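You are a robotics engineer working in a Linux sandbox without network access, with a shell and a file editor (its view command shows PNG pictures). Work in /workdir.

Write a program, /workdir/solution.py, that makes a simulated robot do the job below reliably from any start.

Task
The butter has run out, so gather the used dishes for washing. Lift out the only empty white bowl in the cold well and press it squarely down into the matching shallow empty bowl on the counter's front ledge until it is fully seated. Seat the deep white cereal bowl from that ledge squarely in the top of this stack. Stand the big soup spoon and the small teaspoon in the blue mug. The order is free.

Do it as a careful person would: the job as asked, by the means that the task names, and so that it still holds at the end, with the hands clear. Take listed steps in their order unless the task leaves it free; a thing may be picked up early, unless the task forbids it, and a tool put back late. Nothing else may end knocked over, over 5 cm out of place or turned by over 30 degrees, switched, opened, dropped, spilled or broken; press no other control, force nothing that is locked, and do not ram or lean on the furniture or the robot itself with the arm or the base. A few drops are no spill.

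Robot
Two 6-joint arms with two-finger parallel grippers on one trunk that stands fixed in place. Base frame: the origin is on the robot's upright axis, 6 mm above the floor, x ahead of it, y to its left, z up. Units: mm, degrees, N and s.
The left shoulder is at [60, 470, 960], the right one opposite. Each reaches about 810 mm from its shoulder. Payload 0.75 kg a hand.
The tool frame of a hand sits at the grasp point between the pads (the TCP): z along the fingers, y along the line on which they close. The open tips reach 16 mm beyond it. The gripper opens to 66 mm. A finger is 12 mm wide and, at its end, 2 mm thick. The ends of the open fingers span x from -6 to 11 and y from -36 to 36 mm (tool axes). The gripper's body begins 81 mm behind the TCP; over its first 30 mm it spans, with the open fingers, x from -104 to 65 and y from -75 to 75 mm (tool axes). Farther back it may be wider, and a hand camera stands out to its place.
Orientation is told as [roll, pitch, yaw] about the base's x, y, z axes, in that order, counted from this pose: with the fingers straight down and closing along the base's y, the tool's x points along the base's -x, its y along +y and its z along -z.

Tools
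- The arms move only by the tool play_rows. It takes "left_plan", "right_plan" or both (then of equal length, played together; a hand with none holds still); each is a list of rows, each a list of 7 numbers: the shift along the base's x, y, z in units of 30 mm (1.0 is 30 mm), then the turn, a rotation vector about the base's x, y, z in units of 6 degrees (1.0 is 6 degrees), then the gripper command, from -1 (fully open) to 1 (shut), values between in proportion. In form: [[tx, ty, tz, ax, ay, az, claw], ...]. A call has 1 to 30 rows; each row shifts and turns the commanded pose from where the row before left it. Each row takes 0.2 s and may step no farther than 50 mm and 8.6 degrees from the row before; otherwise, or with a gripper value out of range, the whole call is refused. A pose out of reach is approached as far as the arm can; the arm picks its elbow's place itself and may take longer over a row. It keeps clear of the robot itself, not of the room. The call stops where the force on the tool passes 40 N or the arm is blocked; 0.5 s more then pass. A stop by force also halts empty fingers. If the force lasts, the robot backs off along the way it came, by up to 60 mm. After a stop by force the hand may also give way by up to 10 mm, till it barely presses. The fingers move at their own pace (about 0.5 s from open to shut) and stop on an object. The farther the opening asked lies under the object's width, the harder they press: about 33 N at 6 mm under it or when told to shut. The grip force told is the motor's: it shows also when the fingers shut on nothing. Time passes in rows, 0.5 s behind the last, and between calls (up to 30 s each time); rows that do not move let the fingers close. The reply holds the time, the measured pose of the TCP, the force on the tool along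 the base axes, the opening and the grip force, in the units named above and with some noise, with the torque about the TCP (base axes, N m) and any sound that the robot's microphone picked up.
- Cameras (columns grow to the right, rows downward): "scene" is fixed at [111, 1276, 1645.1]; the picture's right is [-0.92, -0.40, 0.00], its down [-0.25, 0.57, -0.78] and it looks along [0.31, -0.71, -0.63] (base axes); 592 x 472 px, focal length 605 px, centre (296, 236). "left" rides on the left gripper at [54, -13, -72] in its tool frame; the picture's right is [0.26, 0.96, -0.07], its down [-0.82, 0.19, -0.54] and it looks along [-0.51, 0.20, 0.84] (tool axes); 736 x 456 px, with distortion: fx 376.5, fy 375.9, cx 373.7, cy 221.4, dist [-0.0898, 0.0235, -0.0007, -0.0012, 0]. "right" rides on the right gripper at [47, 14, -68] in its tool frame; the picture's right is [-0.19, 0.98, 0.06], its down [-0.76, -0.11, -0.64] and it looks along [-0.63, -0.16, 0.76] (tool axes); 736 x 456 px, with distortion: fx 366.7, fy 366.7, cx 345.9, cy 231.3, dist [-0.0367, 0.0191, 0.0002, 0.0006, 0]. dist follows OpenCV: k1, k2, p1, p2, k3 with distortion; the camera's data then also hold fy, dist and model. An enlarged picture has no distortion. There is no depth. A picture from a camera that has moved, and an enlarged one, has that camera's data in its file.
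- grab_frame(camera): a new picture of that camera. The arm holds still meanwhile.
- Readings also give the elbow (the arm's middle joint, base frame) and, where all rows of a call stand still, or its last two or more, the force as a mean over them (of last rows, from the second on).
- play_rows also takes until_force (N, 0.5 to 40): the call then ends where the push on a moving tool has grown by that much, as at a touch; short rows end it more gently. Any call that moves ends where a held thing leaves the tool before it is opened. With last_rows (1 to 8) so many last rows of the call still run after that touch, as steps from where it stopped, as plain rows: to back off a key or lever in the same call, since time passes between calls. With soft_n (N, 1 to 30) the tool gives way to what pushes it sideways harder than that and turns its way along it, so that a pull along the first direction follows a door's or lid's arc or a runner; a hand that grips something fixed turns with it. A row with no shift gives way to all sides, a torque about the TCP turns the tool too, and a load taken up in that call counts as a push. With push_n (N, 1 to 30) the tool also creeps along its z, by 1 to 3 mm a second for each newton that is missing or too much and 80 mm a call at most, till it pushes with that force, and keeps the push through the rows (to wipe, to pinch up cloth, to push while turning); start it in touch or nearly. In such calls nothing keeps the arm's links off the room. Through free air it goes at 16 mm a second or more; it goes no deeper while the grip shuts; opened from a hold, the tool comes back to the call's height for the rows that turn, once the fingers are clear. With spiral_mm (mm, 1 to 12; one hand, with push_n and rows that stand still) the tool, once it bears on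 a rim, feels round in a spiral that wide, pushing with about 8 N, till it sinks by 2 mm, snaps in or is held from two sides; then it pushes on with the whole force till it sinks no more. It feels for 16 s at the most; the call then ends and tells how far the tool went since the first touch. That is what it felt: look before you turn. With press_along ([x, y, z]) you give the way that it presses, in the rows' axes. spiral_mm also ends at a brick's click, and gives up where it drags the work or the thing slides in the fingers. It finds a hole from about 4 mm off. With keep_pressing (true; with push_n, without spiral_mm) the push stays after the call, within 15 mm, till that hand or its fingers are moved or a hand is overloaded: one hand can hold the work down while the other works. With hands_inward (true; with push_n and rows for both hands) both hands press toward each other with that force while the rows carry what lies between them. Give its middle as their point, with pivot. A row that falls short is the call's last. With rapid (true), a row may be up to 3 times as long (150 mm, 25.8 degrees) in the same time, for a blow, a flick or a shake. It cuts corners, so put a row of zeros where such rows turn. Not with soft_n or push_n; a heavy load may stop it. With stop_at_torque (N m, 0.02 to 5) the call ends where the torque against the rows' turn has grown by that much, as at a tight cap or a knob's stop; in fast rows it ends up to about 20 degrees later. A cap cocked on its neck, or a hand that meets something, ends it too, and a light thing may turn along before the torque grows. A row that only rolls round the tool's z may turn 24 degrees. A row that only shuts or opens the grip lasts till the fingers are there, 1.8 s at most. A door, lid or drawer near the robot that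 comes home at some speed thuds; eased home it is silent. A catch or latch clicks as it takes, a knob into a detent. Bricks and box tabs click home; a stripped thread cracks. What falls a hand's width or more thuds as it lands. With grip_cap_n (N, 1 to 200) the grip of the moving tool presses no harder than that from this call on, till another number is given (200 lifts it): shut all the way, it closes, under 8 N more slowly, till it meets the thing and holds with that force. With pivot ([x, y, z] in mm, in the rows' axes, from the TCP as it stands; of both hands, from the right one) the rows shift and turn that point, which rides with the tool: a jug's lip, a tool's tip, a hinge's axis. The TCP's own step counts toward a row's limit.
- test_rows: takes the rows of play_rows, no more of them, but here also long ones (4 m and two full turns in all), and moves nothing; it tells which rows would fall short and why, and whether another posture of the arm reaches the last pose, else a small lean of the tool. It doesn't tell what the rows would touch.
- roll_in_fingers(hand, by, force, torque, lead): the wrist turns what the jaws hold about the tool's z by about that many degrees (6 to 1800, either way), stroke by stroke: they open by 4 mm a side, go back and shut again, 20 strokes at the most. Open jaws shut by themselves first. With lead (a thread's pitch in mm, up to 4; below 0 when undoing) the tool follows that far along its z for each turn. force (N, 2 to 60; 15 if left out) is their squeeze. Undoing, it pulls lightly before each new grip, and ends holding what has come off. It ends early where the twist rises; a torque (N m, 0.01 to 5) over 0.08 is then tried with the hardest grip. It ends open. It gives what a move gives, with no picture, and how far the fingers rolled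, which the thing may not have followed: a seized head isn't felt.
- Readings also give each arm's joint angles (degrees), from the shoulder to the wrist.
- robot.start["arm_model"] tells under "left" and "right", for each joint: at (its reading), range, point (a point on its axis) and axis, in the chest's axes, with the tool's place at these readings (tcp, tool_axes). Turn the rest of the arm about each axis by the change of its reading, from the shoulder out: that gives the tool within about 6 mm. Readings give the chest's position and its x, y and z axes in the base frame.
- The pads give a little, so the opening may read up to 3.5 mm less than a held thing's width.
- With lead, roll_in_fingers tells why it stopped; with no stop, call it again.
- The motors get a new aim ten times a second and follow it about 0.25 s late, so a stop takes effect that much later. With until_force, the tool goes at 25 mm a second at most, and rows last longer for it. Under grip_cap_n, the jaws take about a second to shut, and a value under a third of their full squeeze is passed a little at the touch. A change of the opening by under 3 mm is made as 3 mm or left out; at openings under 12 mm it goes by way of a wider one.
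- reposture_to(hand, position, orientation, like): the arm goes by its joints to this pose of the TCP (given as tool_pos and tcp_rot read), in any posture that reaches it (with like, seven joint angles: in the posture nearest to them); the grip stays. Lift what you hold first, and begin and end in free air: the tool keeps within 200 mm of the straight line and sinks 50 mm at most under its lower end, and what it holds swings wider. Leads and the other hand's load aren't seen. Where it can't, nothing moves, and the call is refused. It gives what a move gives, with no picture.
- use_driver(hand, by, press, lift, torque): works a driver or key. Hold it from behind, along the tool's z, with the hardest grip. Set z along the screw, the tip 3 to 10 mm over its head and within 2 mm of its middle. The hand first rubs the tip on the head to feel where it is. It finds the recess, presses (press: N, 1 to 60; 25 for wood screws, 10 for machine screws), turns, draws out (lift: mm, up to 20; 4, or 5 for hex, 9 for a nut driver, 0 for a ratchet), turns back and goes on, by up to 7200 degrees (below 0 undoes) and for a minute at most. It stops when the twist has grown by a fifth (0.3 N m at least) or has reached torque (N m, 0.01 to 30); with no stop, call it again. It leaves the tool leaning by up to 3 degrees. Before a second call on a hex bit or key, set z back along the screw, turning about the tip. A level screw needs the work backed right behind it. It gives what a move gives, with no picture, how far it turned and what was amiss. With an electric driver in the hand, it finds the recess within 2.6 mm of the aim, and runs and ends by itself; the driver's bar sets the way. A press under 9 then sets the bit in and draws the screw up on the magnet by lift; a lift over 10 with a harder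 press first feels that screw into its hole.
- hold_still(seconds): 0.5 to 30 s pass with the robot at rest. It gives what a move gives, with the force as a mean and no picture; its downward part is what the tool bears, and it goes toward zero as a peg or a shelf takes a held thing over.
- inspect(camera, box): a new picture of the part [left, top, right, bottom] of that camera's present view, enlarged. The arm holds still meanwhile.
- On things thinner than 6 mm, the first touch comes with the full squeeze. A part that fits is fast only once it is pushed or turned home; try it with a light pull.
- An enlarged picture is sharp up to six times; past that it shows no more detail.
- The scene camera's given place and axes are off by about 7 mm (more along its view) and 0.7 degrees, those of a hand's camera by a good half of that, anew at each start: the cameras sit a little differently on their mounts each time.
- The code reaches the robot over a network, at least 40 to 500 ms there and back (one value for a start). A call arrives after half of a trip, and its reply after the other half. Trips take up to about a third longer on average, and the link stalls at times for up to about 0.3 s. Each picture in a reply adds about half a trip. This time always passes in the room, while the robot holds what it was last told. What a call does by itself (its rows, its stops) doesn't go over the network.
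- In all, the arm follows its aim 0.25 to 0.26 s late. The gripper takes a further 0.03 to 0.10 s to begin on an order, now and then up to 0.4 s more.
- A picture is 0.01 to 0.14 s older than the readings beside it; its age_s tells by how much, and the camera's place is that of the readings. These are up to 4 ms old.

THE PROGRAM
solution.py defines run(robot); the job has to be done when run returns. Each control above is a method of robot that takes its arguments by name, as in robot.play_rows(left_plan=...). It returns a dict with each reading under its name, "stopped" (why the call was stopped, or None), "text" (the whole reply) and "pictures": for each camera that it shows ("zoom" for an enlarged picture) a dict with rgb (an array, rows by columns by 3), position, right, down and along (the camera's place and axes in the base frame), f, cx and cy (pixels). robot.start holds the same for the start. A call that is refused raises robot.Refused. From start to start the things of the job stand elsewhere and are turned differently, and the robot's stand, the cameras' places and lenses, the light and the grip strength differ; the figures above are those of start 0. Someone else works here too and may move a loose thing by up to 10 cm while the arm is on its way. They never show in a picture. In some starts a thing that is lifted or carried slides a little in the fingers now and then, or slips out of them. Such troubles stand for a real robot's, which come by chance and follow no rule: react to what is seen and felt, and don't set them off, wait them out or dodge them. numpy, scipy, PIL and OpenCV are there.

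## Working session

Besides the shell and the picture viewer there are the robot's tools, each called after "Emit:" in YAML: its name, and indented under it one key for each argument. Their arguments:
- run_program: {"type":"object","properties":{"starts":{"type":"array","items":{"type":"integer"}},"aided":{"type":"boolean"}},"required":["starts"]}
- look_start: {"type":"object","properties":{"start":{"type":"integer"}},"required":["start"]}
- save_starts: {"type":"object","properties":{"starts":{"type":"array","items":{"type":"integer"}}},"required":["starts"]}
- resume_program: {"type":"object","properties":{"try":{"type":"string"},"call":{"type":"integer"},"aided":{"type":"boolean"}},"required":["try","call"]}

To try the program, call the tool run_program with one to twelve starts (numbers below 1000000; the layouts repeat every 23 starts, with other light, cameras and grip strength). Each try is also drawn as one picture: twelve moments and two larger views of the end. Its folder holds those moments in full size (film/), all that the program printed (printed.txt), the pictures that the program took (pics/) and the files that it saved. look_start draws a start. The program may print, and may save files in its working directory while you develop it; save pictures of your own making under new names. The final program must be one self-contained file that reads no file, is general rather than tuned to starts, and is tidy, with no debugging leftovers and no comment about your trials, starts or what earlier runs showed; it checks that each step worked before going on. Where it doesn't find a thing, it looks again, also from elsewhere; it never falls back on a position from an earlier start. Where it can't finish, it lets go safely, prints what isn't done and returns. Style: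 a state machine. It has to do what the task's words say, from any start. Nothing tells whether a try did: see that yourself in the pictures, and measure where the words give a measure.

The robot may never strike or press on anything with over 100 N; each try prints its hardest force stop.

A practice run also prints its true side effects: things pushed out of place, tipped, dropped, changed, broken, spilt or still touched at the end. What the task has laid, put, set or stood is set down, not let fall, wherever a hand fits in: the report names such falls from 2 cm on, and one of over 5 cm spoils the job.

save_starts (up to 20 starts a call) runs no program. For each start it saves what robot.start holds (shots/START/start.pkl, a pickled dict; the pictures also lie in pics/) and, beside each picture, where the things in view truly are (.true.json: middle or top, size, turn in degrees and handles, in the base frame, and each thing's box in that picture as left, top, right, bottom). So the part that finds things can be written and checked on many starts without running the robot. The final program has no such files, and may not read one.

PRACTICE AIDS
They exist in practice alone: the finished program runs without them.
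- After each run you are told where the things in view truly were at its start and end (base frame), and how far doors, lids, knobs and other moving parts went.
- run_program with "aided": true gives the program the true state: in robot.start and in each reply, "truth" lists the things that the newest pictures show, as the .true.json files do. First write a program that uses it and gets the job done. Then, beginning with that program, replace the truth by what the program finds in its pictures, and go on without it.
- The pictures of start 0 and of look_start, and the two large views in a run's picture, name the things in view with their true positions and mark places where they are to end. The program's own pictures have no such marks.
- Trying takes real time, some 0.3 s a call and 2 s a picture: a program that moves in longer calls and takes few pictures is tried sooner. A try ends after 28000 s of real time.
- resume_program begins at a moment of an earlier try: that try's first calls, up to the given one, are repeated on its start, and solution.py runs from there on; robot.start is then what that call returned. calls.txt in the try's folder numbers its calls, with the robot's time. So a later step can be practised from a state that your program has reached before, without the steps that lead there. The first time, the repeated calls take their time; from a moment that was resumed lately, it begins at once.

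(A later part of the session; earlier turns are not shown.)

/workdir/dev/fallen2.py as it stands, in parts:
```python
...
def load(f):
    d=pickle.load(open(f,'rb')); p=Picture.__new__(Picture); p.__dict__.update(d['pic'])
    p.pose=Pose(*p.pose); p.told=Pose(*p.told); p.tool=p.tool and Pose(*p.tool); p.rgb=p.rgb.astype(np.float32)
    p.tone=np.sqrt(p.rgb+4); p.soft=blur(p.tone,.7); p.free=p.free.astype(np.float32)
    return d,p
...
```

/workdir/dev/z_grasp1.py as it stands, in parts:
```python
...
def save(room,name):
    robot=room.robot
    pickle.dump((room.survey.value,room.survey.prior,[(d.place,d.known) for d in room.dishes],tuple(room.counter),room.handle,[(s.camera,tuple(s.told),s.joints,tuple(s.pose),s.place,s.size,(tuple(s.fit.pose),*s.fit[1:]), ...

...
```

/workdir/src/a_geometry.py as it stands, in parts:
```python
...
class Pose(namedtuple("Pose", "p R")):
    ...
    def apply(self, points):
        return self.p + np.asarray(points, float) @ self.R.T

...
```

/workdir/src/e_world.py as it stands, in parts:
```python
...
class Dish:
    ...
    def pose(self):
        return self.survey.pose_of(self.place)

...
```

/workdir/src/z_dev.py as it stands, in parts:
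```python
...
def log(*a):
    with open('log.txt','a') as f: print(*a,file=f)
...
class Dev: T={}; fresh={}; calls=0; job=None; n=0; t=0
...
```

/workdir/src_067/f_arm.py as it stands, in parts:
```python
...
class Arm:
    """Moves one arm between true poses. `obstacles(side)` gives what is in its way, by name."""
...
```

```bash
cd /workdir && cp src/z_dev.py dev/z_dev_plain.py.txt && cat >> src/z_dev.py <<'E'
import os
_rng=np.random.default_rng(int.from_bytes(os.urandom(4),'little'))
DROPS={'teaspoon':(5,50),'soup spoon':(5,50),'butter bowl':(6,40),'cereal bowl':(4,24)}
DROPS={k:int(_rng.integers(*v)) for k,v in DROPS.items()}
_send2=Arm.send
def send2(self,steps,**o):
    n=getattr(Dev.job.item,'name','')
    if len(self.load) and n in DROPS and not o and np.abs(steps).max()>0:
        if DROPS[n]<=len(steps):
            k=DROPS.pop(n); r=_send2(self,steps[:k])
            log('  INJECTED DROP',n,'in',Dev.state,'at',self.pose.apply(self.load.mean(0)),'low',round(self.lowest-Dev.job.room.survey.counter))
            self.opening=self.gap+22; _send2(self,[np.zeros(6)]*2); self.opening=0
            return _send2(self,[np.zeros(6)]*4+list(steps[k:]))
        DROPS[n]-=len(steps)
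    return _send2(self,steps,**o)
Arm.send=send2
E
./build.sh; cat > dev/drop2.sh <<'E'
#!/bin/bash
for d in /workdir/runs/$1*; do echo -n "== $(basename $d)"; awk '/INJECTED/{w=1; print; next} w&&/TRUE/{print; if(++c>=1){w=0;c=0}} /SETBACK| slid|in mug|FALLEN/{print}' $d/log.txt | sed -E "s/ +/ /g; s/\[ /[/g; s/SETBACK Setback\(.the //; s/ z \[.*//; s/ err .*//; s/ moved.*yaw/ yaw/; s/\.0//g; s/\{.*//; s/side [0-9.]+ //" | cut -c1-100 | awk '/INJECTED/{printf "\n"} {printf "%s;", $0} END{print ""}'; done
E
chmod +x dev/drop2.sh
```

```text
2409 solution.py
```

Emit:
run_program:
  starts: [84,97,96,100,91,95,85,99]
  aided: true

```text
start 84: the program ran to its end; ended at 320 s after 174 calls; force stops 3, the hardest at 40 N; side effects: none; picture: runs/069_start84/film.png
truly, at the start (base frame, mm): butter bowl middle [641.0, 255.0, 799.0], turned -82.0 degrees; spare bowl top [461.0, 204.0, 914.0], turned 109.0 degrees; cereal bowl middle [458.0, 387.0, 942.0], turned 112.0 degrees; butter bowl top [641.0, 255.0, 780.0], turned -82.0 degrees; soup spoon middle [396.0, -105.0, 918.0], turned 102.0 degrees; mug top [525.0, -58.0, 915.0], turned -170.0 degrees; teaspoon middle [493.0, -207.0, 915.0], turned -62.0 degrees; spare bowl middle [461.0, 204.0, 933.0], turned 109.0 degrees; mug middle [507.0, -61.0, 956.0], turned -170.0 degrees; fridge thermostat middle [263.0, -99.0, 798.0], turned to -25.0 degrees (shut -75.0, open 75.0); cold well thermostat middle [246.0, 420.0, 798.0], turned to -25.0 degrees (shut -75.0, open 75.0); foil lid middle [611.0, 129.0, 834.0], its own corners [[589.0, 148.0, 827.0], [597.0, 103.0, 824.0], [632.0, 111.0, 840.0], [623.0, 154.0, 843.0]], 100% lying open; foil lid middle [613.0, 99.0, 840.0], its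 own corners [[588.0, 97.0, 825.0], [604.0, 82.0, 864.0], [637.0, 101.0, 855.0], [620.0, 116.0, 818.0]], 64% lying open; foil lid middle [594.0, 56.0, 836.0], its own corners [[566.0, 51.0, 838.0], [605.0, 28.0, 845.0], [623.0, 62.0, 834.0], [585.0, 82.0, 828.0]], 100% lying open; cream cheese portion middle [616.0, 93.0, 836.0], turned -41.0 degrees; foil lid middle [616.0, 90.0, 820.0], its own corners [[588.0, 84.0, 819.0], [626.0, 66.0, 837.0], [644.0, 97.0, 820.0], [607.0, 113.0, 805.0]], 100% lying open
truly, at the end (base frame, mm): butter bowl middle [641.0, 255.0, 799.0], turned -82.0 degrees; spare bowl top [461.0, 204.0, 914.0], turned 109.0 degrees; cereal bowl middle [458.0, 387.0, 942.0], turned 112.0 degrees; butter bowl top [641.0, 255.0, 780.0], turned -82.0 degrees; soup spoon middle [560.0, -49.0, 996.0], turned -154.0 degrees; mug top [527.0, -57.0, 915.0], turned -172.0 degrees; teaspoon middle [536.0, -31.0, 982.0], turned -108.0 degrees; spare bowl middle [461.0, 204.0, 933.0], turned 109.0 degrees
truly, parts that move: fridge thermostat turns from -75 (shut) to 75 (open) degrees: -25 at the start, -25 to -25 on the way, -25 at the end; cold well thermostat turns from -75 (shut) to 75 (open) degrees: -25 at the start, -25 to -25 on the way, -25 at the end; cooling switch turns from -10 (shut) to 10 (open) degrees: 10 at the start, 10 to 10 on the way, 10 at the end; glass cupboard drawer slides from 0 (shut) to 475 (open) mm: 0 at the start, 0 to 0 on the way, 0 at the end
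Setback: the right hand has lost its hold
Setback: the right hand has lost its hold
Setback: the right hand has lost its hold
Setback: the right hand has lost its hold
All done.

start 97: the program ran to its end; ended at 206 s after 118 calls; force stops 4, the hardest at 40 N; side effects: none; picture: runs/069_start97/film.png
truly, at the start (base frame, mm): butter bowl middle [709.0, 300.0, 784.0], turned -91.0 degrees; spare bowl top [496.0, 231.0, 899.0], turned -85.0 degrees; cereal bowl middle [478.0, 411.0, 927.0], turned 97.0 degrees; butter bowl top [709.0, 300.0, 765.0], turned -91.0 degrees; soup spoon middle [447.0, -198.0, 902.0], turned -95.0 degrees; mug top [567.0, 3.0, 900.0], turned 57.0 degrees; teaspoon middle [409.0, -19.0, 900.0], turned 128.0 degrees; spare bowl middle [496.0, 231.0, 918.0], turned -85.0 degrees; fridge thermostat middle [344.0, -68.0, 783.0], turned to -25.0 degrees (shut -75.0, open 75.0); fridge switch middle [344.0, 18.0, 785.0], turned to 10.0 degrees (shut -10.0, open 10.0); mug middle [577.0, 18.0, 940.0], turned 57.0 degrees; cold well thermostat middle [300.0, 451.0, 783.0], turned to -25.0 degrees (shut -75.0, open 75.0); cooling switch middle [300.0, 536.0, 785.0], turned to 10.0 degrees (shut -10.0, open 10.0); canopy light switch middle [294.0, 611.0, 785.0], turned to 10.0 degrees (shut -10.0, open 10.0)
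truly, at the end (base frame, mm): butter bowl middle [709.0, 300.0, 784.0], turned -91.0 degrees; spare bowl top [496.0, 231.0, 899.0], turned -85.0 degrees; cereal bowl middle [478.0, 411.0, 927.0], turned 97.0 degrees; butter bowl top [709.0, 300.0, 765.0], turned -91.0 degrees; soup spoon middle [582.0, 27.0, 975.0], turned -103.0 degrees; teaspoon middle [570.0, 25.0, 964.0], turned -89.0 degrees; spare bowl middle [496.0, 231.0, 918.0], turned -85.0 degrees; kitchen scale tare button middle [659.0, -438.0, 912.0], slid to -0.0 (shut 0.0, open 2.0)
truly, parts that move: fridge thermostat turns from -75 (shut) to 75 (open) degrees: -25 at the start, -25 to -25 on the way, -25 at the end; fridge switch turns from -10 (shut) to 10 (open) degrees: 10 at the start, 10 to 10 on the way, 10 at the end; cold well thermostat turns from -75 (shut) to 75 (open) degrees: -25 at the start, -25 to -25 on the way, -25 at the end; cooling switch turns from -10 (shut) to 10 (open) degrees: 10 at the start, 10 to 10 on the way, 10 at the end; canopy light switch turns from -10 (shut) to 10 (open) degrees: 10 at the start, 10 to 10 on the way, 10 at the end; kitchen scale tare button slides from 0 (shut) to 2 (open) mm: -0 at the start, -0 to -0 on the way, -0 at the end
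Setback: the right hand has lost its hold
Setback: the right hand has lost its hold
All done.

start 96: the program ran to its end; ended at 310 s after 170 calls; force stops 0; side effects: none; picture: runs/069_start96/film.png
truly, at the start (base frame, mm): butter bowl middle [715.0, 315.0, 800.0], turned -91.0 degrees; spare bowl top [500.0, 294.0, 915.0], turned -97.0 degrees; cereal bowl middle [518.0, 474.0, 943.0], turned 100.0 degrees; butter bowl top [715.0, 315.0, 781.0], turned -91.0 degrees; soup spoon middle [368.0, 107.0, 919.0], turned 78.0 degrees; mug top [523.0, 62.0, 916.0], turned 82.0 degrees; teaspoon middle [543.0, -170.0, 917.0], turned 108.0 degrees; spare bowl middle [500.0, 294.0, 934.0], turned -97.0 degrees; mug middle [525.0, 80.0, 957.0], turned 82.0 degrees; fridge switch middle [318.0, 93.0, 802.0], turned to 10.0 degrees (shut -10.0, open 10.0); glass cupboard drawer middle [486.0, -531.0, 789.0], slid to 0.0 (shut 0.0, open 475.0); cold well thermostat middle [343.0, 527.0, 800.0], turned to -25.0 degrees (shut -75.0, open 75.0)
truly, at the end (base frame, mm): butter bowl middle [715.0, 315.0, 800.0], turned -91.0 degrees; spare bowl top [500.0, 294.0, 915.0], turned -97.0 degrees; cereal bowl middle [518.0, 474.0, 943.0], turned 100.0 degrees; butter bowl top [715.0, 315.0, 781.0], turned -91.0 degrees; soup spoon middle [534.0, 27.0, 1001.0], turned 120.0 degrees; mug top [523.0, 62.0, 916.0], turned 83.0 degrees; teaspoon middle [544.0, 78.0, 983.0], turned -158.0 degrees; spare bowl middle [500.0, 294.0, 934.0], turned -97.0 degrees; glass cupboard drawer middle [486.0, -531.0, 789.0], slid to 0.0 (shut 0.0, open 475.0)
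truly, parts that move: fridge switch turns from -10 (shut) to 10 (open) degrees: 10 at the start, 10 to 10 on the way, 10 at the end; glass cupboard drawer slides from 0 (shut) to 475 (open) mm: 0 at the start, 0 to 0 on the way, 0 at the end; cold well thermostat turns from -75 (shut) to 75 (open) degrees: -25 at the start, -25 to -25 on the way, -25 at the end; cooling switch turns from -10 (shut) to 10 (open) degrees: 10 at the start, 10 to 10 on the way, 10 at the end; kitchen scale tare button slides from 0 (shut) to 2 (open) mm: -0 at the start, -0 to -0 on the way, -0 at the end; fridge thermostat turns from -75 (shut) to 75 (open) degrees: -25 at the start, -25 to -25 on the way, -25 at the end
Setback: the right hand has lost its hold
Setback: the right hand has lost its hold
Setback: the teaspoon is not seen where it was
Setback: the left hand has lost its hold
All done.

start 100: the program ran to its end; ended at 408 s after 210 calls; force stops 0; side effects: none; picture: runs/069_start100/film.png
truly, at the start (base frame, mm): butter bowl middle [707.0, 335.0, 781.0], turned -89.0 degrees; spare bowl top [506.0, 290.0, 896.0], turned -90.0 degrees; cereal bowl middle [536.0, 475.0, 924.0], turned -101.0 degrees; butter bowl top [707.0, 335.0, 762.0], turned -89.0 degrees; soup spoon middle [517.0, -136.0, 899.0], turned 76.0 degrees; teaspoon middle [379.0, 11.0, 897.0], turned -81.0 degrees; spare bowl middle [506.0, 290.0, 915.0], turned -90.0 degrees; mug middle [539.0, 134.0, 937.0], turned -105.0 degrees; fridge thermostat middle [310.0, 20.0, 780.0], turned to -25.0 degrees (shut -75.0, open 75.0); fridge switch middle [323.0, 104.0, 783.0], turned to 10.0 degrees (shut -10.0, open 10.0); cold well thermostat middle [344.0, 539.0, 780.0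], turned to -25.0 degrees (shut -75.0, open 75.0)
truly, at the end (base frame, mm): butter bowl middle [707.0, 335.0, 781.0], turned -89.0 degrees; spare bowl top [506.0, 290.0, 896.0], turned -90.0 degrees; cereal bowl middle [536.0, 475.0, 924.0], turned -101.0 degrees; butter bowl top [707.0, 335.0, 762.0], turned -89.0 degrees; soup spoon middle [548.0, 120.0, 975.0], turned 110.0 degrees; teaspoon middle [571.0, 147.0, 964.0], turned 180.0 degrees; spare bowl middle [506.0, 290.0, 915.0], turned -90.0 degrees; kitchen scale tare button middle [640.0, -454.0, 909.0], slid to -0.0 (shut 0.0, open 2.0); glass cupboard drawer middle [498.0, -518.0, 770.0], slid to 0.0 (shut 0.0, open 475.0)
truly, parts that move: fridge thermostat turns from -75 (shut) to 75 (open) degrees: -25 at the start, -25 to -25 on the way, -25 at the end; fridge switch turns from -10 (shut) to 10 (open) degrees: 10 at the start, 10 to 10 on the way, 10 at the end; cold well thermostat turns from -75 (shut) to 75 (open) degrees: -25 at the start, -25 to -25 on the way, -25 at the end; glass cupboard drawer slides from 0 (shut) to 475 (open) mm: 0 at the start, 0 to 0 on the way, 0 at the end; kitchen scale tare button slides from 0 (shut) to 2 (open) mm: -0 at the start, -0 to -0 on the way, -0 at the end
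Setback: the teaspoon is not seen where it was
Setback: the left hand has lost its hold
Setback: the right hand has lost its hold
All done.

start 91: the program ran to its end; ended at 311 s after 149 calls; force stops 0; side effects: guest cutlery soup spoon8 was dropped, not set down; picture: runs/069_start91/film.png
truly, at the start (base frame, mm): butter bowl middle [695.0, 240.0, 787.0], turned -90.0 degrees; spare bowl top [518.0, 205.0, 902.0], turned -78.0 degrees; cereal bowl middle [526.0, 396.0, 930.0], turned -175.0 degrees; butter bowl top [695.0, 240.0, 768.0], turned -90.0 degrees; soup spoon middle [361.0, 84.0, 905.0], turned -92.0 degrees; mug top [481.0, -113.0, 903.0], turned -78.0 degrees; teaspoon middle [357.0, -138.0, 903.0], turned -82.0 degrees; spare bowl middle [518.0, 205.0, 921.0], turned -78.0 degrees; mug middle [484.0, -130.0, 943.0], turned -78.0 degrees; fridge thermostat middle [297.0, -80.0, 786.0], turned to -25.0 degrees (shut -75.0, open 75.0); fridge switch middle [309.0, 5.0, 789.0], turned to 10.0 degrees (shut -10.0, open 10.0); cold well thermostat middle [324.0, 439.0, 786.0], turned to -25.0 degrees (shut -75.0, open 75.0); cooling switch middle [336.0, 524.0, 789.0], turned to 10.0 degrees (shut -10.0, open 10.0); canopy light switch middle [340.0, 599.0, 789.0], turned to 10.0 degrees (shut -10.0, open 10.0)
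truly, at the end (base frame, mm): butter bowl middle [695.0, 240.0, 787.0], turned -90.0 degrees; spare bowl top [518.0, 205.0, 902.0], turned -78.0 degrees; cereal bowl middle [526.0, 396.0, 930.0], turned -175.0 degrees; butter bowl top [695.0, 240.0, 768.0], turned -90.0 degrees; soup spoon middle [475.0, -90.0, 975.0], turned -80.0 degrees; mug top [480.0, -113.0, 903.0], turned -79.0 degrees; teaspoon middle [485.0, -88.0, 968.0], turned -112.0 degrees; spare bowl middle [518.0, 205.0, 921.0], turned -78.0 degrees
truly, parts that move: fridge thermostat turns from -75 (shut) to 75 (open) degrees: -25 at the start, -25 to -25 on the way, -25 at the end; fridge switch turns from -10 (shut) to 10 (open) degrees: 10 at the start, 10 to 10 on the way, 10 at the end; cold well thermostat turns from -75 (shut) to 75 (open) degrees: -25 at the start, -25 to -25 on the way, -25 at the end; cooling switch turns from -10 (shut) to 10 (open) degrees: 10 at the start, 10 to 10 on the way, 10 at the end; canopy light switch turns from -10 (shut) to 10 (open) degrees: 10 at the start, 10 to 10 on the way, 10 at the end; kitchen scale tare button slides from 0 (shut) to 2 (open) mm: -0 at the start, -0 to -0 on the way, -0 at the end; glass cupboard drawer slides from 0 (shut) to 475 (open) mm: 0 at the start, 0 to 0 on the way, 0 at the end
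Setback: the right hand has lost its hold
Setback: the teaspoon is not where it was
Setback: the right hand has lost its hold
All done.

start 95: the program ran to its end; ended at 1944 s after 560 calls; force stops 0; side effects: none; picture: runs/069_start95/film.png
truly, at the start (base frame, mm): butter bowl middle [616.0, 367.0, 781.0], turned -91.0 degrees; spare bowl top [364.0, 311.0, 896.0], turned 88.0 degrees; cereal bowl middle [436.0, 526.0, 924.0], turned 100.0 degrees; butter bowl top [616.0, 367.0, 762.0], turned -91.0 degrees; soup spoon middle [331.0, -108.0, 900.0], turned 135.0 degrees; teaspoon middle [331.0, 143.0, 897.0], turned -155.0 degrees; spare bowl middle [364.0, 311.0, 915.0], turned 88.0 degrees; mug middle [455.0, 119.0, 938.0], turned -104.0 degrees; glass cupboard drawer middle [476.0, -500.0, 770.0], slid to 0.0 (shut 0.0, open 475.0); kitchen scale tare button middle [664.0, -440.0, 909.0], slid to -0.0 (shut 0.0, open 2.0); mug middle [605.0, -716.0, 938.0], turned -108.0 degrees
truly, at the end (base frame, mm): butter bowl middle [616.0, 367.0, 781.0], turned -91.0 degrees; spare bowl top [364.0, 311.0, 896.0], turned 88.0 degrees; cereal bowl middle [436.0, 526.0, 924.0], turned 100.0 degrees; butter bowl top [616.0, 367.0, 762.0], turned -91.0 degrees; soup spoon middle [482.0, 152.0, 977.0], turned -179.0 degrees; teaspoon middle [466.0, 158.0, 960.0], turned -47.0 degrees; spare bowl middle [364.0, 311.0, 915.0], turned 88.0 degrees; glass cupboard drawer middle [476.0, -500.0, 770.0], slid to 0.0 (shut 0.0, open 475.0); mug middle [454.0, 120.0, 938.0], turned -104.0 degrees; kitchen scale tare button middle [664.0, -440.0, 909.0], slid to -0.0 (shut 0.0, open 2.0); mug middle [605.0, -716.0, 938.0], turned -108.0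 degrees
truly, parts that move: glass cupboard drawer slides from 0 (shut) to 475 (open) mm: 0 at the start, 0 to 0 on the way, 0 at the end; kitchen scale tare button slides from 0 (shut) to 2 (open) mm: -0 at the start, -0 to -0 on the way, -0 at the end; cold well thermostat turns from -75 (shut) to 75 (open) degrees: -25 at the start, -25 to -25 on the way, -25 at the end; fridge switch turns from -10 (shut) to 10 (open) degrees: 10 at the start, 10 to 10 on the way, 10 at the end; fridge thermostat turns from -75 (shut) to 75 (open) degrees: -25 at the start, -25 to -25 on the way, -25 at the end; cooling switch turns from -10 (shut) to 10 (open) degrees: 10 at the start, 10 to 10 on the way, 10 at the end; canopy light switch turns from -10 (shut) to 10 (open) degrees: 10 at the start, 10 to 10 on the way, 10 at the end
Setback: the left hand has lost its hold
Setback: the teaspoon is not where it was
Setback: the teaspoon is not where it was
Setback: the teaspoon is not where it was
Setback: the teaspoon is not where it was
Setback: the teaspoon is not where it was
Setback: the teaspoon is not where it was
Setback: the teaspoon is not where it was
Setback: the teaspoon is not where it was
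Setback: the teaspoon is not where it was
Setback: the teaspoon is not where it was
Setback: the teaspoon is not where it was
Setback: the left hand has lost its hold
Not done: teaspoon

start 85: the program ran to its end; ended at 413 s after 154 calls; force stops 0; side effects: none; picture: runs/069_start85/film.png
truly, at the start (base frame, mm): butter bowl middle [641.0, 556.0, 784.0], turned -84.0 degrees; spare bowl top [438.0, 483.0, 899.0], turned -86.0 degrees; cereal bowl middle [425.0, 677.0, 927.0], turned 51.0 degrees; butter bowl top [641.0, 556.0, 765.0], turned -84.0 degrees; soup spoon middle [344.0, 301.0, 902.0], turned -78.0 degrees; teaspoon middle [510.0, 37.0, 900.0], turned 26.0 degrees; spare bowl middle [438.0, 483.0, 918.0], turned -86.0 degrees; mug middle [536.0, 236.0, 940.0], turned 74.0 degrees; fridge switch middle [293.0, 258.0, 786.0], turned to 10.0 degrees (shut -10.0, open 10.0); fridge thermostat middle [295.0, 173.0, 783.0], turned to -25.0 degrees (shut -75.0, open 75.0)
truly, at the end (base frame, mm): butter bowl middle [641.0, 556.0, 784.0], turned -84.0 degrees; spare bowl top [438.0, 483.0, 899.0], turned -86.0 degrees; cereal bowl middle [425.0, 677.0, 927.0], turned 51.0 degrees; butter bowl top [641.0, 556.0, 765.0], turned -84.0 degrees; soup spoon middle [548.0, 235.0, 972.0], turned -138.0 degrees; teaspoon middle [726.0, 284.0, 767.0], turned -164.0 degrees; spare bowl middle [438.0, 483.0, 918.0], turned -86.0 degrees; mug middle [536.0, 236.0, 940.0], turned 74.0 degrees
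truly, parts that move: fridge switch turns from -10 (shut) to 10 (open) degrees: 10 at the start, 10 to 10 on the way, 10 at the end; fridge thermostat turns from -75 (shut) to 75 (open) degrees: -25 at the start, -25 to -25 on the way, -25 at the end; cold well thermostat turns from -75 (shut) to 75 (open) degrees: -25 at the start, -25 to -25 on the way, -25 at the end; cooling switch turns from -10 (shut) to 10 (open) degrees: 10 at the start, 10 to 10 on the way, 10 at the end; kitchen scale tare button slides from 0 (shut) to 2 (open) mm: -0 at the start, -0 to -0 on the way, -0 at the end
Setback: the left hand has lost its hold
The teaspoon is not clearly seen in the mug, but lies nowhere else.
Setback: the left hand has lost its hold
All done.

start 99: the program ran to its end; ended at 1278 s after 381 calls; force stops 0; side effects: guest cutlery soup spoon8 was dropped, not set down; picture: runs/069_start99/film.png
truly, at the start (base frame, mm): butter bowl middle [617.0, -295.0, 798.0], turned -94.0 degrees; spare bowl top [460.0, -340.0, 913.0], turned -15.0 degrees; cereal bowl middle [455.0, -135.0, 941.0], turned -128.0 degrees; butter bowl top [617.0, -295.0, 779.0], turned -94.0 degrees; soup spoon middle [256.0, -448.0, 917.0], turned 93.0 degrees; mug top [413.0, -517.0, 914.0], turned -74.0 degrees; teaspoon middle [352.0, -819.0, 914.0], turned 141.0 degrees; side plate middle [443.0, 364.0, 948.0], turned -156.0 degrees; side plate middle [444.0, 364.0, 942.0], turned -161.0 degrees; side plate middle [443.0, 364.0, 936.0], turned -150.0 degrees; side plate middle [444.0, 364.0, 930.0], turned -149.0 degrees; mug middle [418.0, -534.0, 955.0], turned -74.0 degrees; spare bowl middle [460.0, -340.0, 932.0], turned -15.0 degrees; side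 plate middle [444.0, 364.0, 924.0], turned -155.0 degrees; side plate middle [443.0, 364.0, 917.0], turned -169.0 degrees; fridge switch middle [229.0, -527.0, 800.0], turned to 10.0 degrees (shut -10.0, open 10.0)
truly, at the end (base frame, mm): butter bowl middle [617.0, -295.0, 798.0], turned -94.0 degrees; spare bowl top [460.0, -340.0, 913.0], turned -15.0 degrees; cereal bowl middle [455.0, -135.0, 941.0], turned -128.0 degrees; butter bowl top [617.0, -295.0, 779.0], turned -94.0 degrees; soup spoon middle [388.0, -594.0, 922.0], turned 107.0 degrees; mug top [413.0, -517.0, 914.0], turned -74.0 degrees; teaspoon middle [435.0, -533.0, 982.0], turned 143.0 degrees; mug middle [418.0, -534.0, 955.0], turned -74.0 degrees; side plate middle [443.0, 364.0, 948.0], turned -156.0 degrees; side plate middle [444.0, 364.0, 942.0], turned -161.0 degrees; side plate middle [443.0, 364.0, 936.0], turned -150.0 degrees; side plate middle [444.0, 364.0, 930.0], turned -149.0 degrees; side plate middle [444.0, 364.0, 924.0], turned -155.0 degrees; spare bowl middle [460.0, -340.0, 932.0], turned -15.0 degrees; side plate middle [443.0, 364.0, 917.0], turned -169.0 degrees; fridge thermostat middle [216.0, -611.0, 797.0], turned to -25.0 degrees (shut -75.0, open 75.0)
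truly, parts that move: fridge switch turns from -10 (shut) to 10 (open) degrees: 10 at the start, 10 to 10 on the way, 10 at the end; plate cupboard drawer slides from 0 (shut) to 475 (open) mm: 0 at the start, 0 to 0 on the way, 0 at the end; kitchen scale tare button slides from 0 (shut) to 2 (open) mm: -0 at the start, -0 to -0 on the way, -0 at the end; fridge thermostat turns from -75 (shut) to 75 (open) degrees: -25 at the start, -25 to -25 on the way, -25 at the end; cold well thermostat turns from -75 (shut) to 75 (open) degrees: -25 at the start, -25 to -25 on the way, -25 at the end; cooling switch turns from -10 (shut) to 10 (open) degrees: 10 at the start, 10 to 10 on the way, 10 at the end
Setback: the right hand has lost its hold
Setback: the right hand has lost its hold
Setback: the soup spoon is not where it was
Setback: the soup spoon is not found
Setback: the soup spoon is not found
Setback: the soup spoon is not where it was
Setback: the soup spoon is not found
Setback: the soup spoon is not found
Setback: the soup spoon is not found
Setback: the soup spoon is not found
Setback: the soup spoon is not found
Setback: the soup spoon is not found
Setback: the soup spoon is not where it was
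Not done: soup spoon
```

```bash
cd /workdir && cp solution.py /tmp/dev_069.py && cp solution_067.py solution.py && dev/drop2.sh 069
```

```text
== 069_start100teaspoon is not seen where it was');
 INJECTED DROP teaspoon in view_spoon at [399. -45.3 973.9] low 74;left hand has lost its hold'); TRUE teaspoon [488, -25, 898] yaw -90 tilt 176; slid 0.71 along 0 pitch 0 ERR -1 0; in mug True teaspoon;
 INJECTED DROP soup spoon in shift_spoon at [474.1 -134. 948.2] low 43;right hand has lost its hold'); TRUE soup spoon [485, -135, 899] yaw 178 tilt 4; slid 0.60 along 0 pitch 2 ERR 2 1; in mug True soup spoon;
== 069_start84 slid 0.67 along 0 pitch 4 ERR 0 0;
 INJECTED DROP teaspoon in stand_spoon at [532.9 -43.4 1032. ] low 54;right hand has lost its hold'); TRUE teaspoon [534, -33, 982] yaw -108 tilt 75; in mug True teaspoon;
 INJECTED DROP soup spoon in view_spoon at [393. -98. 1123.7] low 167;right hand has lost its hold'); TRUE soup spoon [469, -80, 918] yaw 106 tilt 17;right hand has lost its hold');right hand has lost its hold'); slid 0.69 along -3 pitch 4 ERR 5 0; in mug True soup spoon;
== 069_start85 slid 0.65 along 3 pitch 0 ERR -2 -0;
 INJECTED DROP teaspoon in carry_spoon at [498.2 193.8 1136.6] low 177;left hand has lost its hold'); TRUE teaspoon [726, 284, 767] yaw -164 tilt 176; in mug False teaspoon;
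 INJECTED DROP soup spoon in view_spoon at [376.1 297.7 952.7] low 47;left hand has lost its hold'); TRUE soup spoon [378, 303, 902] yaw -78 tilt 0; slid 0.70 along -3 pitch 0 ERR 8 1; in mug True soup spoon;
== 069_start91
 INJECTED DROP teaspoon in view_spoon at [391.9 -117.6 1000.6] low 64;right hand has lost its hold'); TRUE teaspoon [386, -68, 904] yaw -61 tilt 176;teaspoon is not where it was'); slid 0.60 along 6 pitch 0 ERR -7 -20; in mug True teaspoon;
 INJECTED DROP soup spoon in view_spoon at [464.4 -75.1 1150.4] low 176;right hand has lost its hold'); TRUE soup spoon [475, -90, 975] yaw -80 tilt 56; in mug True soup spoon;
== 069_start95
 INJECTED DROP teaspoon in view_spoon at [412.5 145.1 1107.8] low 185;left hand has lost its hold'); TRUE teaspoon [470, 122, 957] yaw 117 tilt 124;teaspoon is not where it was');teaspoon is not where it was');teaspoon is not where it was');teaspoon is not where it was');teaspoon is not where it was');teaspoon is not where it was');teaspoon is not where it was');teaspoon is not where it was');teaspoon is not where it was');teaspoon is not where it was');teaspoon is not where it was');
 INJECTED DROP soup spoon in take_spoon at [334.3 -111.1 916.9] low 12;left hand has lost its hold'); TRUE soup spoon [340, -104, 900] yaw -105 tilt 13; slid 0.64 along 0 pitch 2 ERR 6 -0; in mug True soup spoon;
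== 069_start96right hand has lost its hold');
 INJECTED DROP teaspoon in view_spoon at [465.7 -64.5 1107.8] low 154;right hand has lost its hold'); TRUE teaspoon [525, -104, 917] yaw 132 tilt 0;teaspoon is not seen where it was'); slid 0.63 along 0 pitch 0 ERR 4 0; in mug True teaspoon; slid 0.59 along -3 pitch 4 ERR 6 -0;
 INJECTED DROP soup spoon in stand_spoon at [527.5 39. 1030.4] low 35;left hand has lost its hold'); TRUE soup spoon [534, 27, 1001] yaw 120 tilt 75; in mug True soup spoon;
== 069_start97
 INJECTED DROP teaspoon in view_spoon at [415.6 -9.1 947.1] low 37;right hand has lost its hold'); TRUE teaspoon [421, -9, 900] yaw 113 tilt 18; slid 0.64 along 3 pitch 0 ERR 0 -2; in mug True teaspoon; slid 0.69 along -6 pitch 0 ERR 7 -0;
 INJECTED DROP soup spoon in carry_spoon at [575.2 15.2 1133.1] low 157;right hand has lost its hold'); TRUE soup spoon [582, 27, 975] yaw -103 tilt 60; in mug True soup spoon;
== 069_start99
 INJECTED DROP teaspoon in view_spoon at [342.5 -785.8 1011.9] low 92;right hand has lost its hold'); TRUE teaspoon [367, -771, 914] yaw -141 tilt 0; slid 0.72 along 6 pitch 0 ERR -7 0; in mug True teaspoon;
 INJECTED DROP soup spoon in view_spoon at [345. -492.7 1160.3] low 180;right hand has lost its hold'); TRUE soup spoon [388, -594, 922] yaw 107 tilt 99;soup spoon is not where it was');soup spoon is not found');soup spoon is not found');soup spoon is not where it was');soup spoon is not found');soup spoon is not found');soup spoon is not found');soup spoon is not found');soup spoon is not found');soup spoon is not found');soup spoon is not where it was');
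```

```bash
cd /workdir && python -c "
from PIL import Image
import glob
fs=['runs/068_start84/hang108.png']+[sorted(glob.glob(f'runs/068_start{s}/hang*'))[0] for s in (94,165)]
ims=[Image.open(f).convert('RGB') for f in fs]; w,h=ims[0].size
o=Image.new('RGB',(w,h*3))
for i,m in enumerate(ims): o.paste(m,(0,i*h))
o.resize((1000,int(3*h*1000/w))).save('/tmp/m.png')"; sed -n 1,145p src/b_pictures.py | grep -n "def changes_since" -A16
```

```text
80:    def changes_since(self, earlier):
81-        """How surely each pixel differs, from 0 to 1, from an earlier enlargement by the same fixed camera."""
82-        now, then = (np.vstack([np.column_stack([np.diag(p.focal), p.middle]), UP]) @ p.told.R.T
83-                     for p in (self, earlier))
84-        before, free = (cv2.warpPerspective(image, now @ np.linalg.inv(then), self.size.tolist(),
85-                                            borderMode=cv2.BORDER_REPLICATE) for image in (earlier.soft, earlier.free))
86-        change = norm(self.soft - before * np.median(self.soft / before, axis=(0, 1)))
87-        return np.clip(change - np.median(change) - 0.4, 0, 1) * free * self.free
88-
89-    def pixel_size(self, point):
90-        return max(self.pose.local(point)[2], 1) / self.focal[0]
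91-
92-    def apart(self, point, other):
93-        """The distance between two points across the line of sight."""
94-        return norm(np.cross(point - other, unit(point - self.pose.p)))
95-
96-    def onto(self, points, z):
```

View /tmp/m.png

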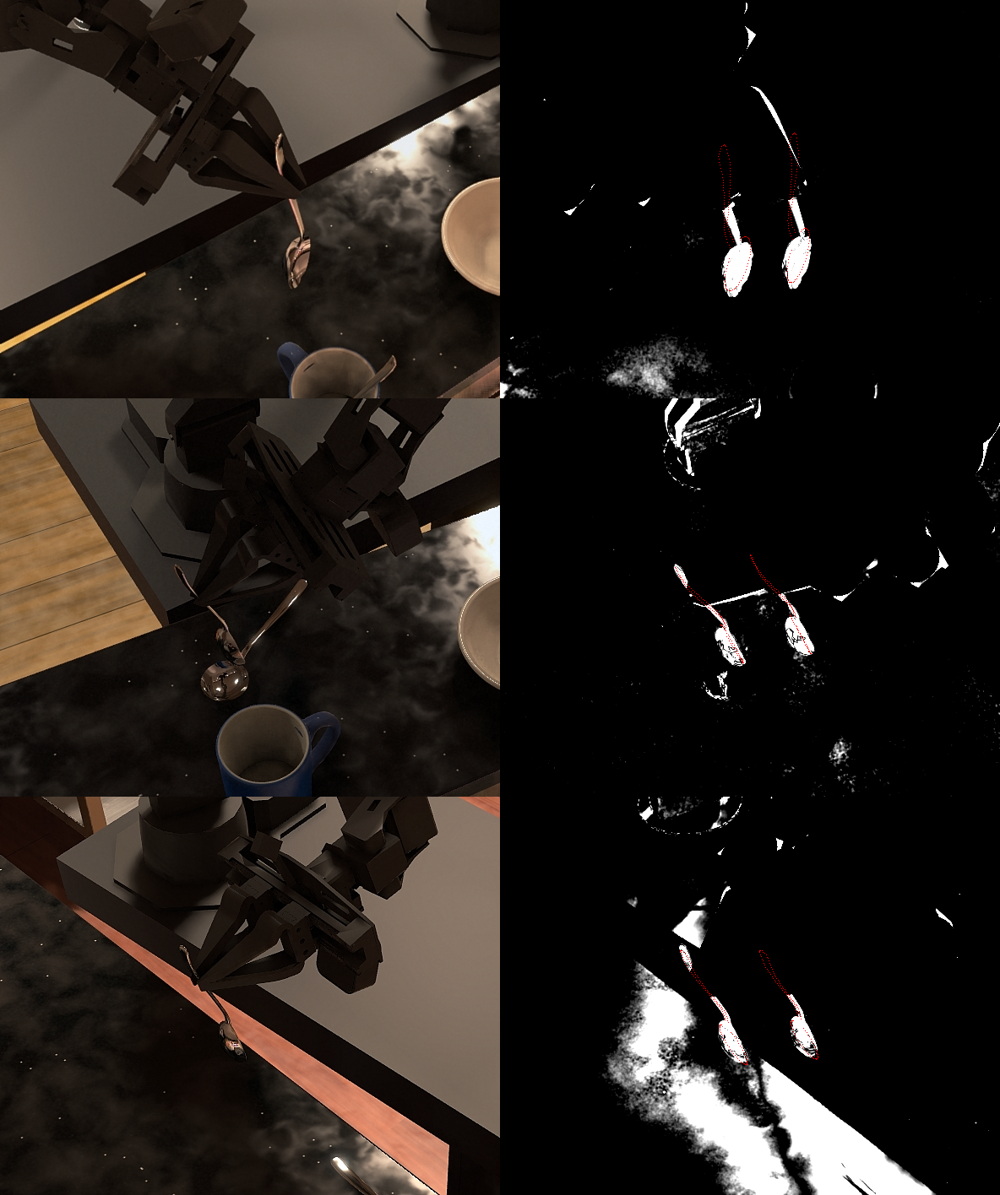

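```bash
cd /workdir && sed -n 1,79p src/b_pictures.py
```

```text
# ------------------------------------------------------------------ pictures

# A finger's cross-sections in the tool frame: z, x from and to, y from and to (beyond half the gap).
FINGER = np.array([[16, -4, 9, 0, 3], [-45, -23, 27, 6, 28], [-80, -19, 21, 9, 30]], float)


def finger_sections(gap, count):
    """Corners of `count` cross-sections of each finger, shaped (finger, section, corner, xyz)."""
    zs = np.linspace(FINGER[0, 0], FINGER[-1, 0], count)
    cuts = np.column_stack([np.interp(-zs, -FINGER[:, 0], column) for column in FINGER.T])
    finger = cuts[:, [[1, 3, 0], [1, 4, 0], [2, 3, 0], [2, 4, 0]]] + [0, gap / 2, 0]
    return np.array([finger, finger * [1, -1, 1]])


def blur(image, sigma):
    return cv2.GaussianBlur(image, (0, 0), sigma)


class Picture:
    """An image with its camera. `told` is the camera's pose as read, `pose` the best estimate."""

    def __init__(self, data, camera, tool=None, joints=None, gap=None):
        self.camera, self.tool, self.joints = camera, tool, joints
        self.rgb = np.asarray(data["rgb"], np.float32)
        self.tone = np.sqrt(self.rgb + 4)
        self.soft = blur(self.tone, 0.7)
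        u, _, vt = np.linalg.svd(np.column_stack([data["right"], data["down"], data["along"]]))
        self.pose = self.told = Pose(np.array(data["position"], float), u @ vt)
        self.focal = np.array([data["f"], data.get("fy", data["f"])], float)
        self.middle = np.array([data["cx"], data["cy"]]) - 0.5
        self.dist = np.array(data.get("dist", np.zeros(5)), float)
        self.size = np.array(self.rgb.shape[1::-1])
        self.free = np.ones(self.rgb.shape[:2], np.float32)
        if tool is not None:
            for finger in tool.apply(finger_sections(gap, 16)):
                for piece in zip(finger, finger[1:]):
                    self.hide(np.vstack(piece))
            self.free = cv2.erode(self.free, cv2.getStructuringElement(cv2.MORPH_ELLIPSE, (33, 33)))

    def hide(self, points):
        """Marks what lies behind the hull of these points as not seen."""
        pixels = np.clip(self.project(points), -4000, 4000).astype(np.int32)
        cv2.fillConvexPoly(self.free, cv2.convexHull(pixels), 0)

    def hide_balls(self, some_balls):
        for ball in some_balls:
            pixel = np.clip(self.project(ball[:3]), -4000, 4000).astype(int)
            cv2.circle(self.free, pixel.tolist(), int(min(ball[3] / self.pixel_size(ball[:3]), 500)), 0, -1)

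    def without(self, hulls):
        """A copy in which these hulls hide what lies behind them."""
        other = copy.copy(self)
        other.free = self.free.copy()
        for points in hulls:
            ahead = points[self.pose.local(points)[:, 2] > 0.4 * norm(points - self.pose.p)]
            if len(ahead) > 2:
                other.hide(ahead)
        return other

    def project(self, points):
        """The pixels of points in the room."""
        local = self.pose.local(points)
        depth = np.maximum(local[..., 2], 1e-2)
        x, y = local[..., 0] / depth, local[..., 1] / depth
        k1, k2, p1, p2, k3 = self.dist
        r2 = np.minimum(x * x + y * y, 3)
        gain = 1 + r2 * (k1 + r2 * (k2 + r2 * k3)) + np.where(r2 < 3, 2 * (p1 * y + p2 * x), 0)
        return np.stack([x * gain + p2 * r2, y * gain + p1 * r2], -1) * self.focal + self.middle

    def sample(self, image, points):
        """Values of one of this picture's images at points in the room."""
        pixels = np.clip(self.project(points), -9, 9999).astype(np.float32)
        grid = pixels.reshape(-1, pixels.shape[-2], 2)
        values = cv2.remap(image, grid, None, cv2.INTER_LINEAR)
        return values.reshape(pixels.shape[:-1] + image.shape[2:])

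    def sees(self, points):
        return self.sample(self.free, points) > 0.99
```

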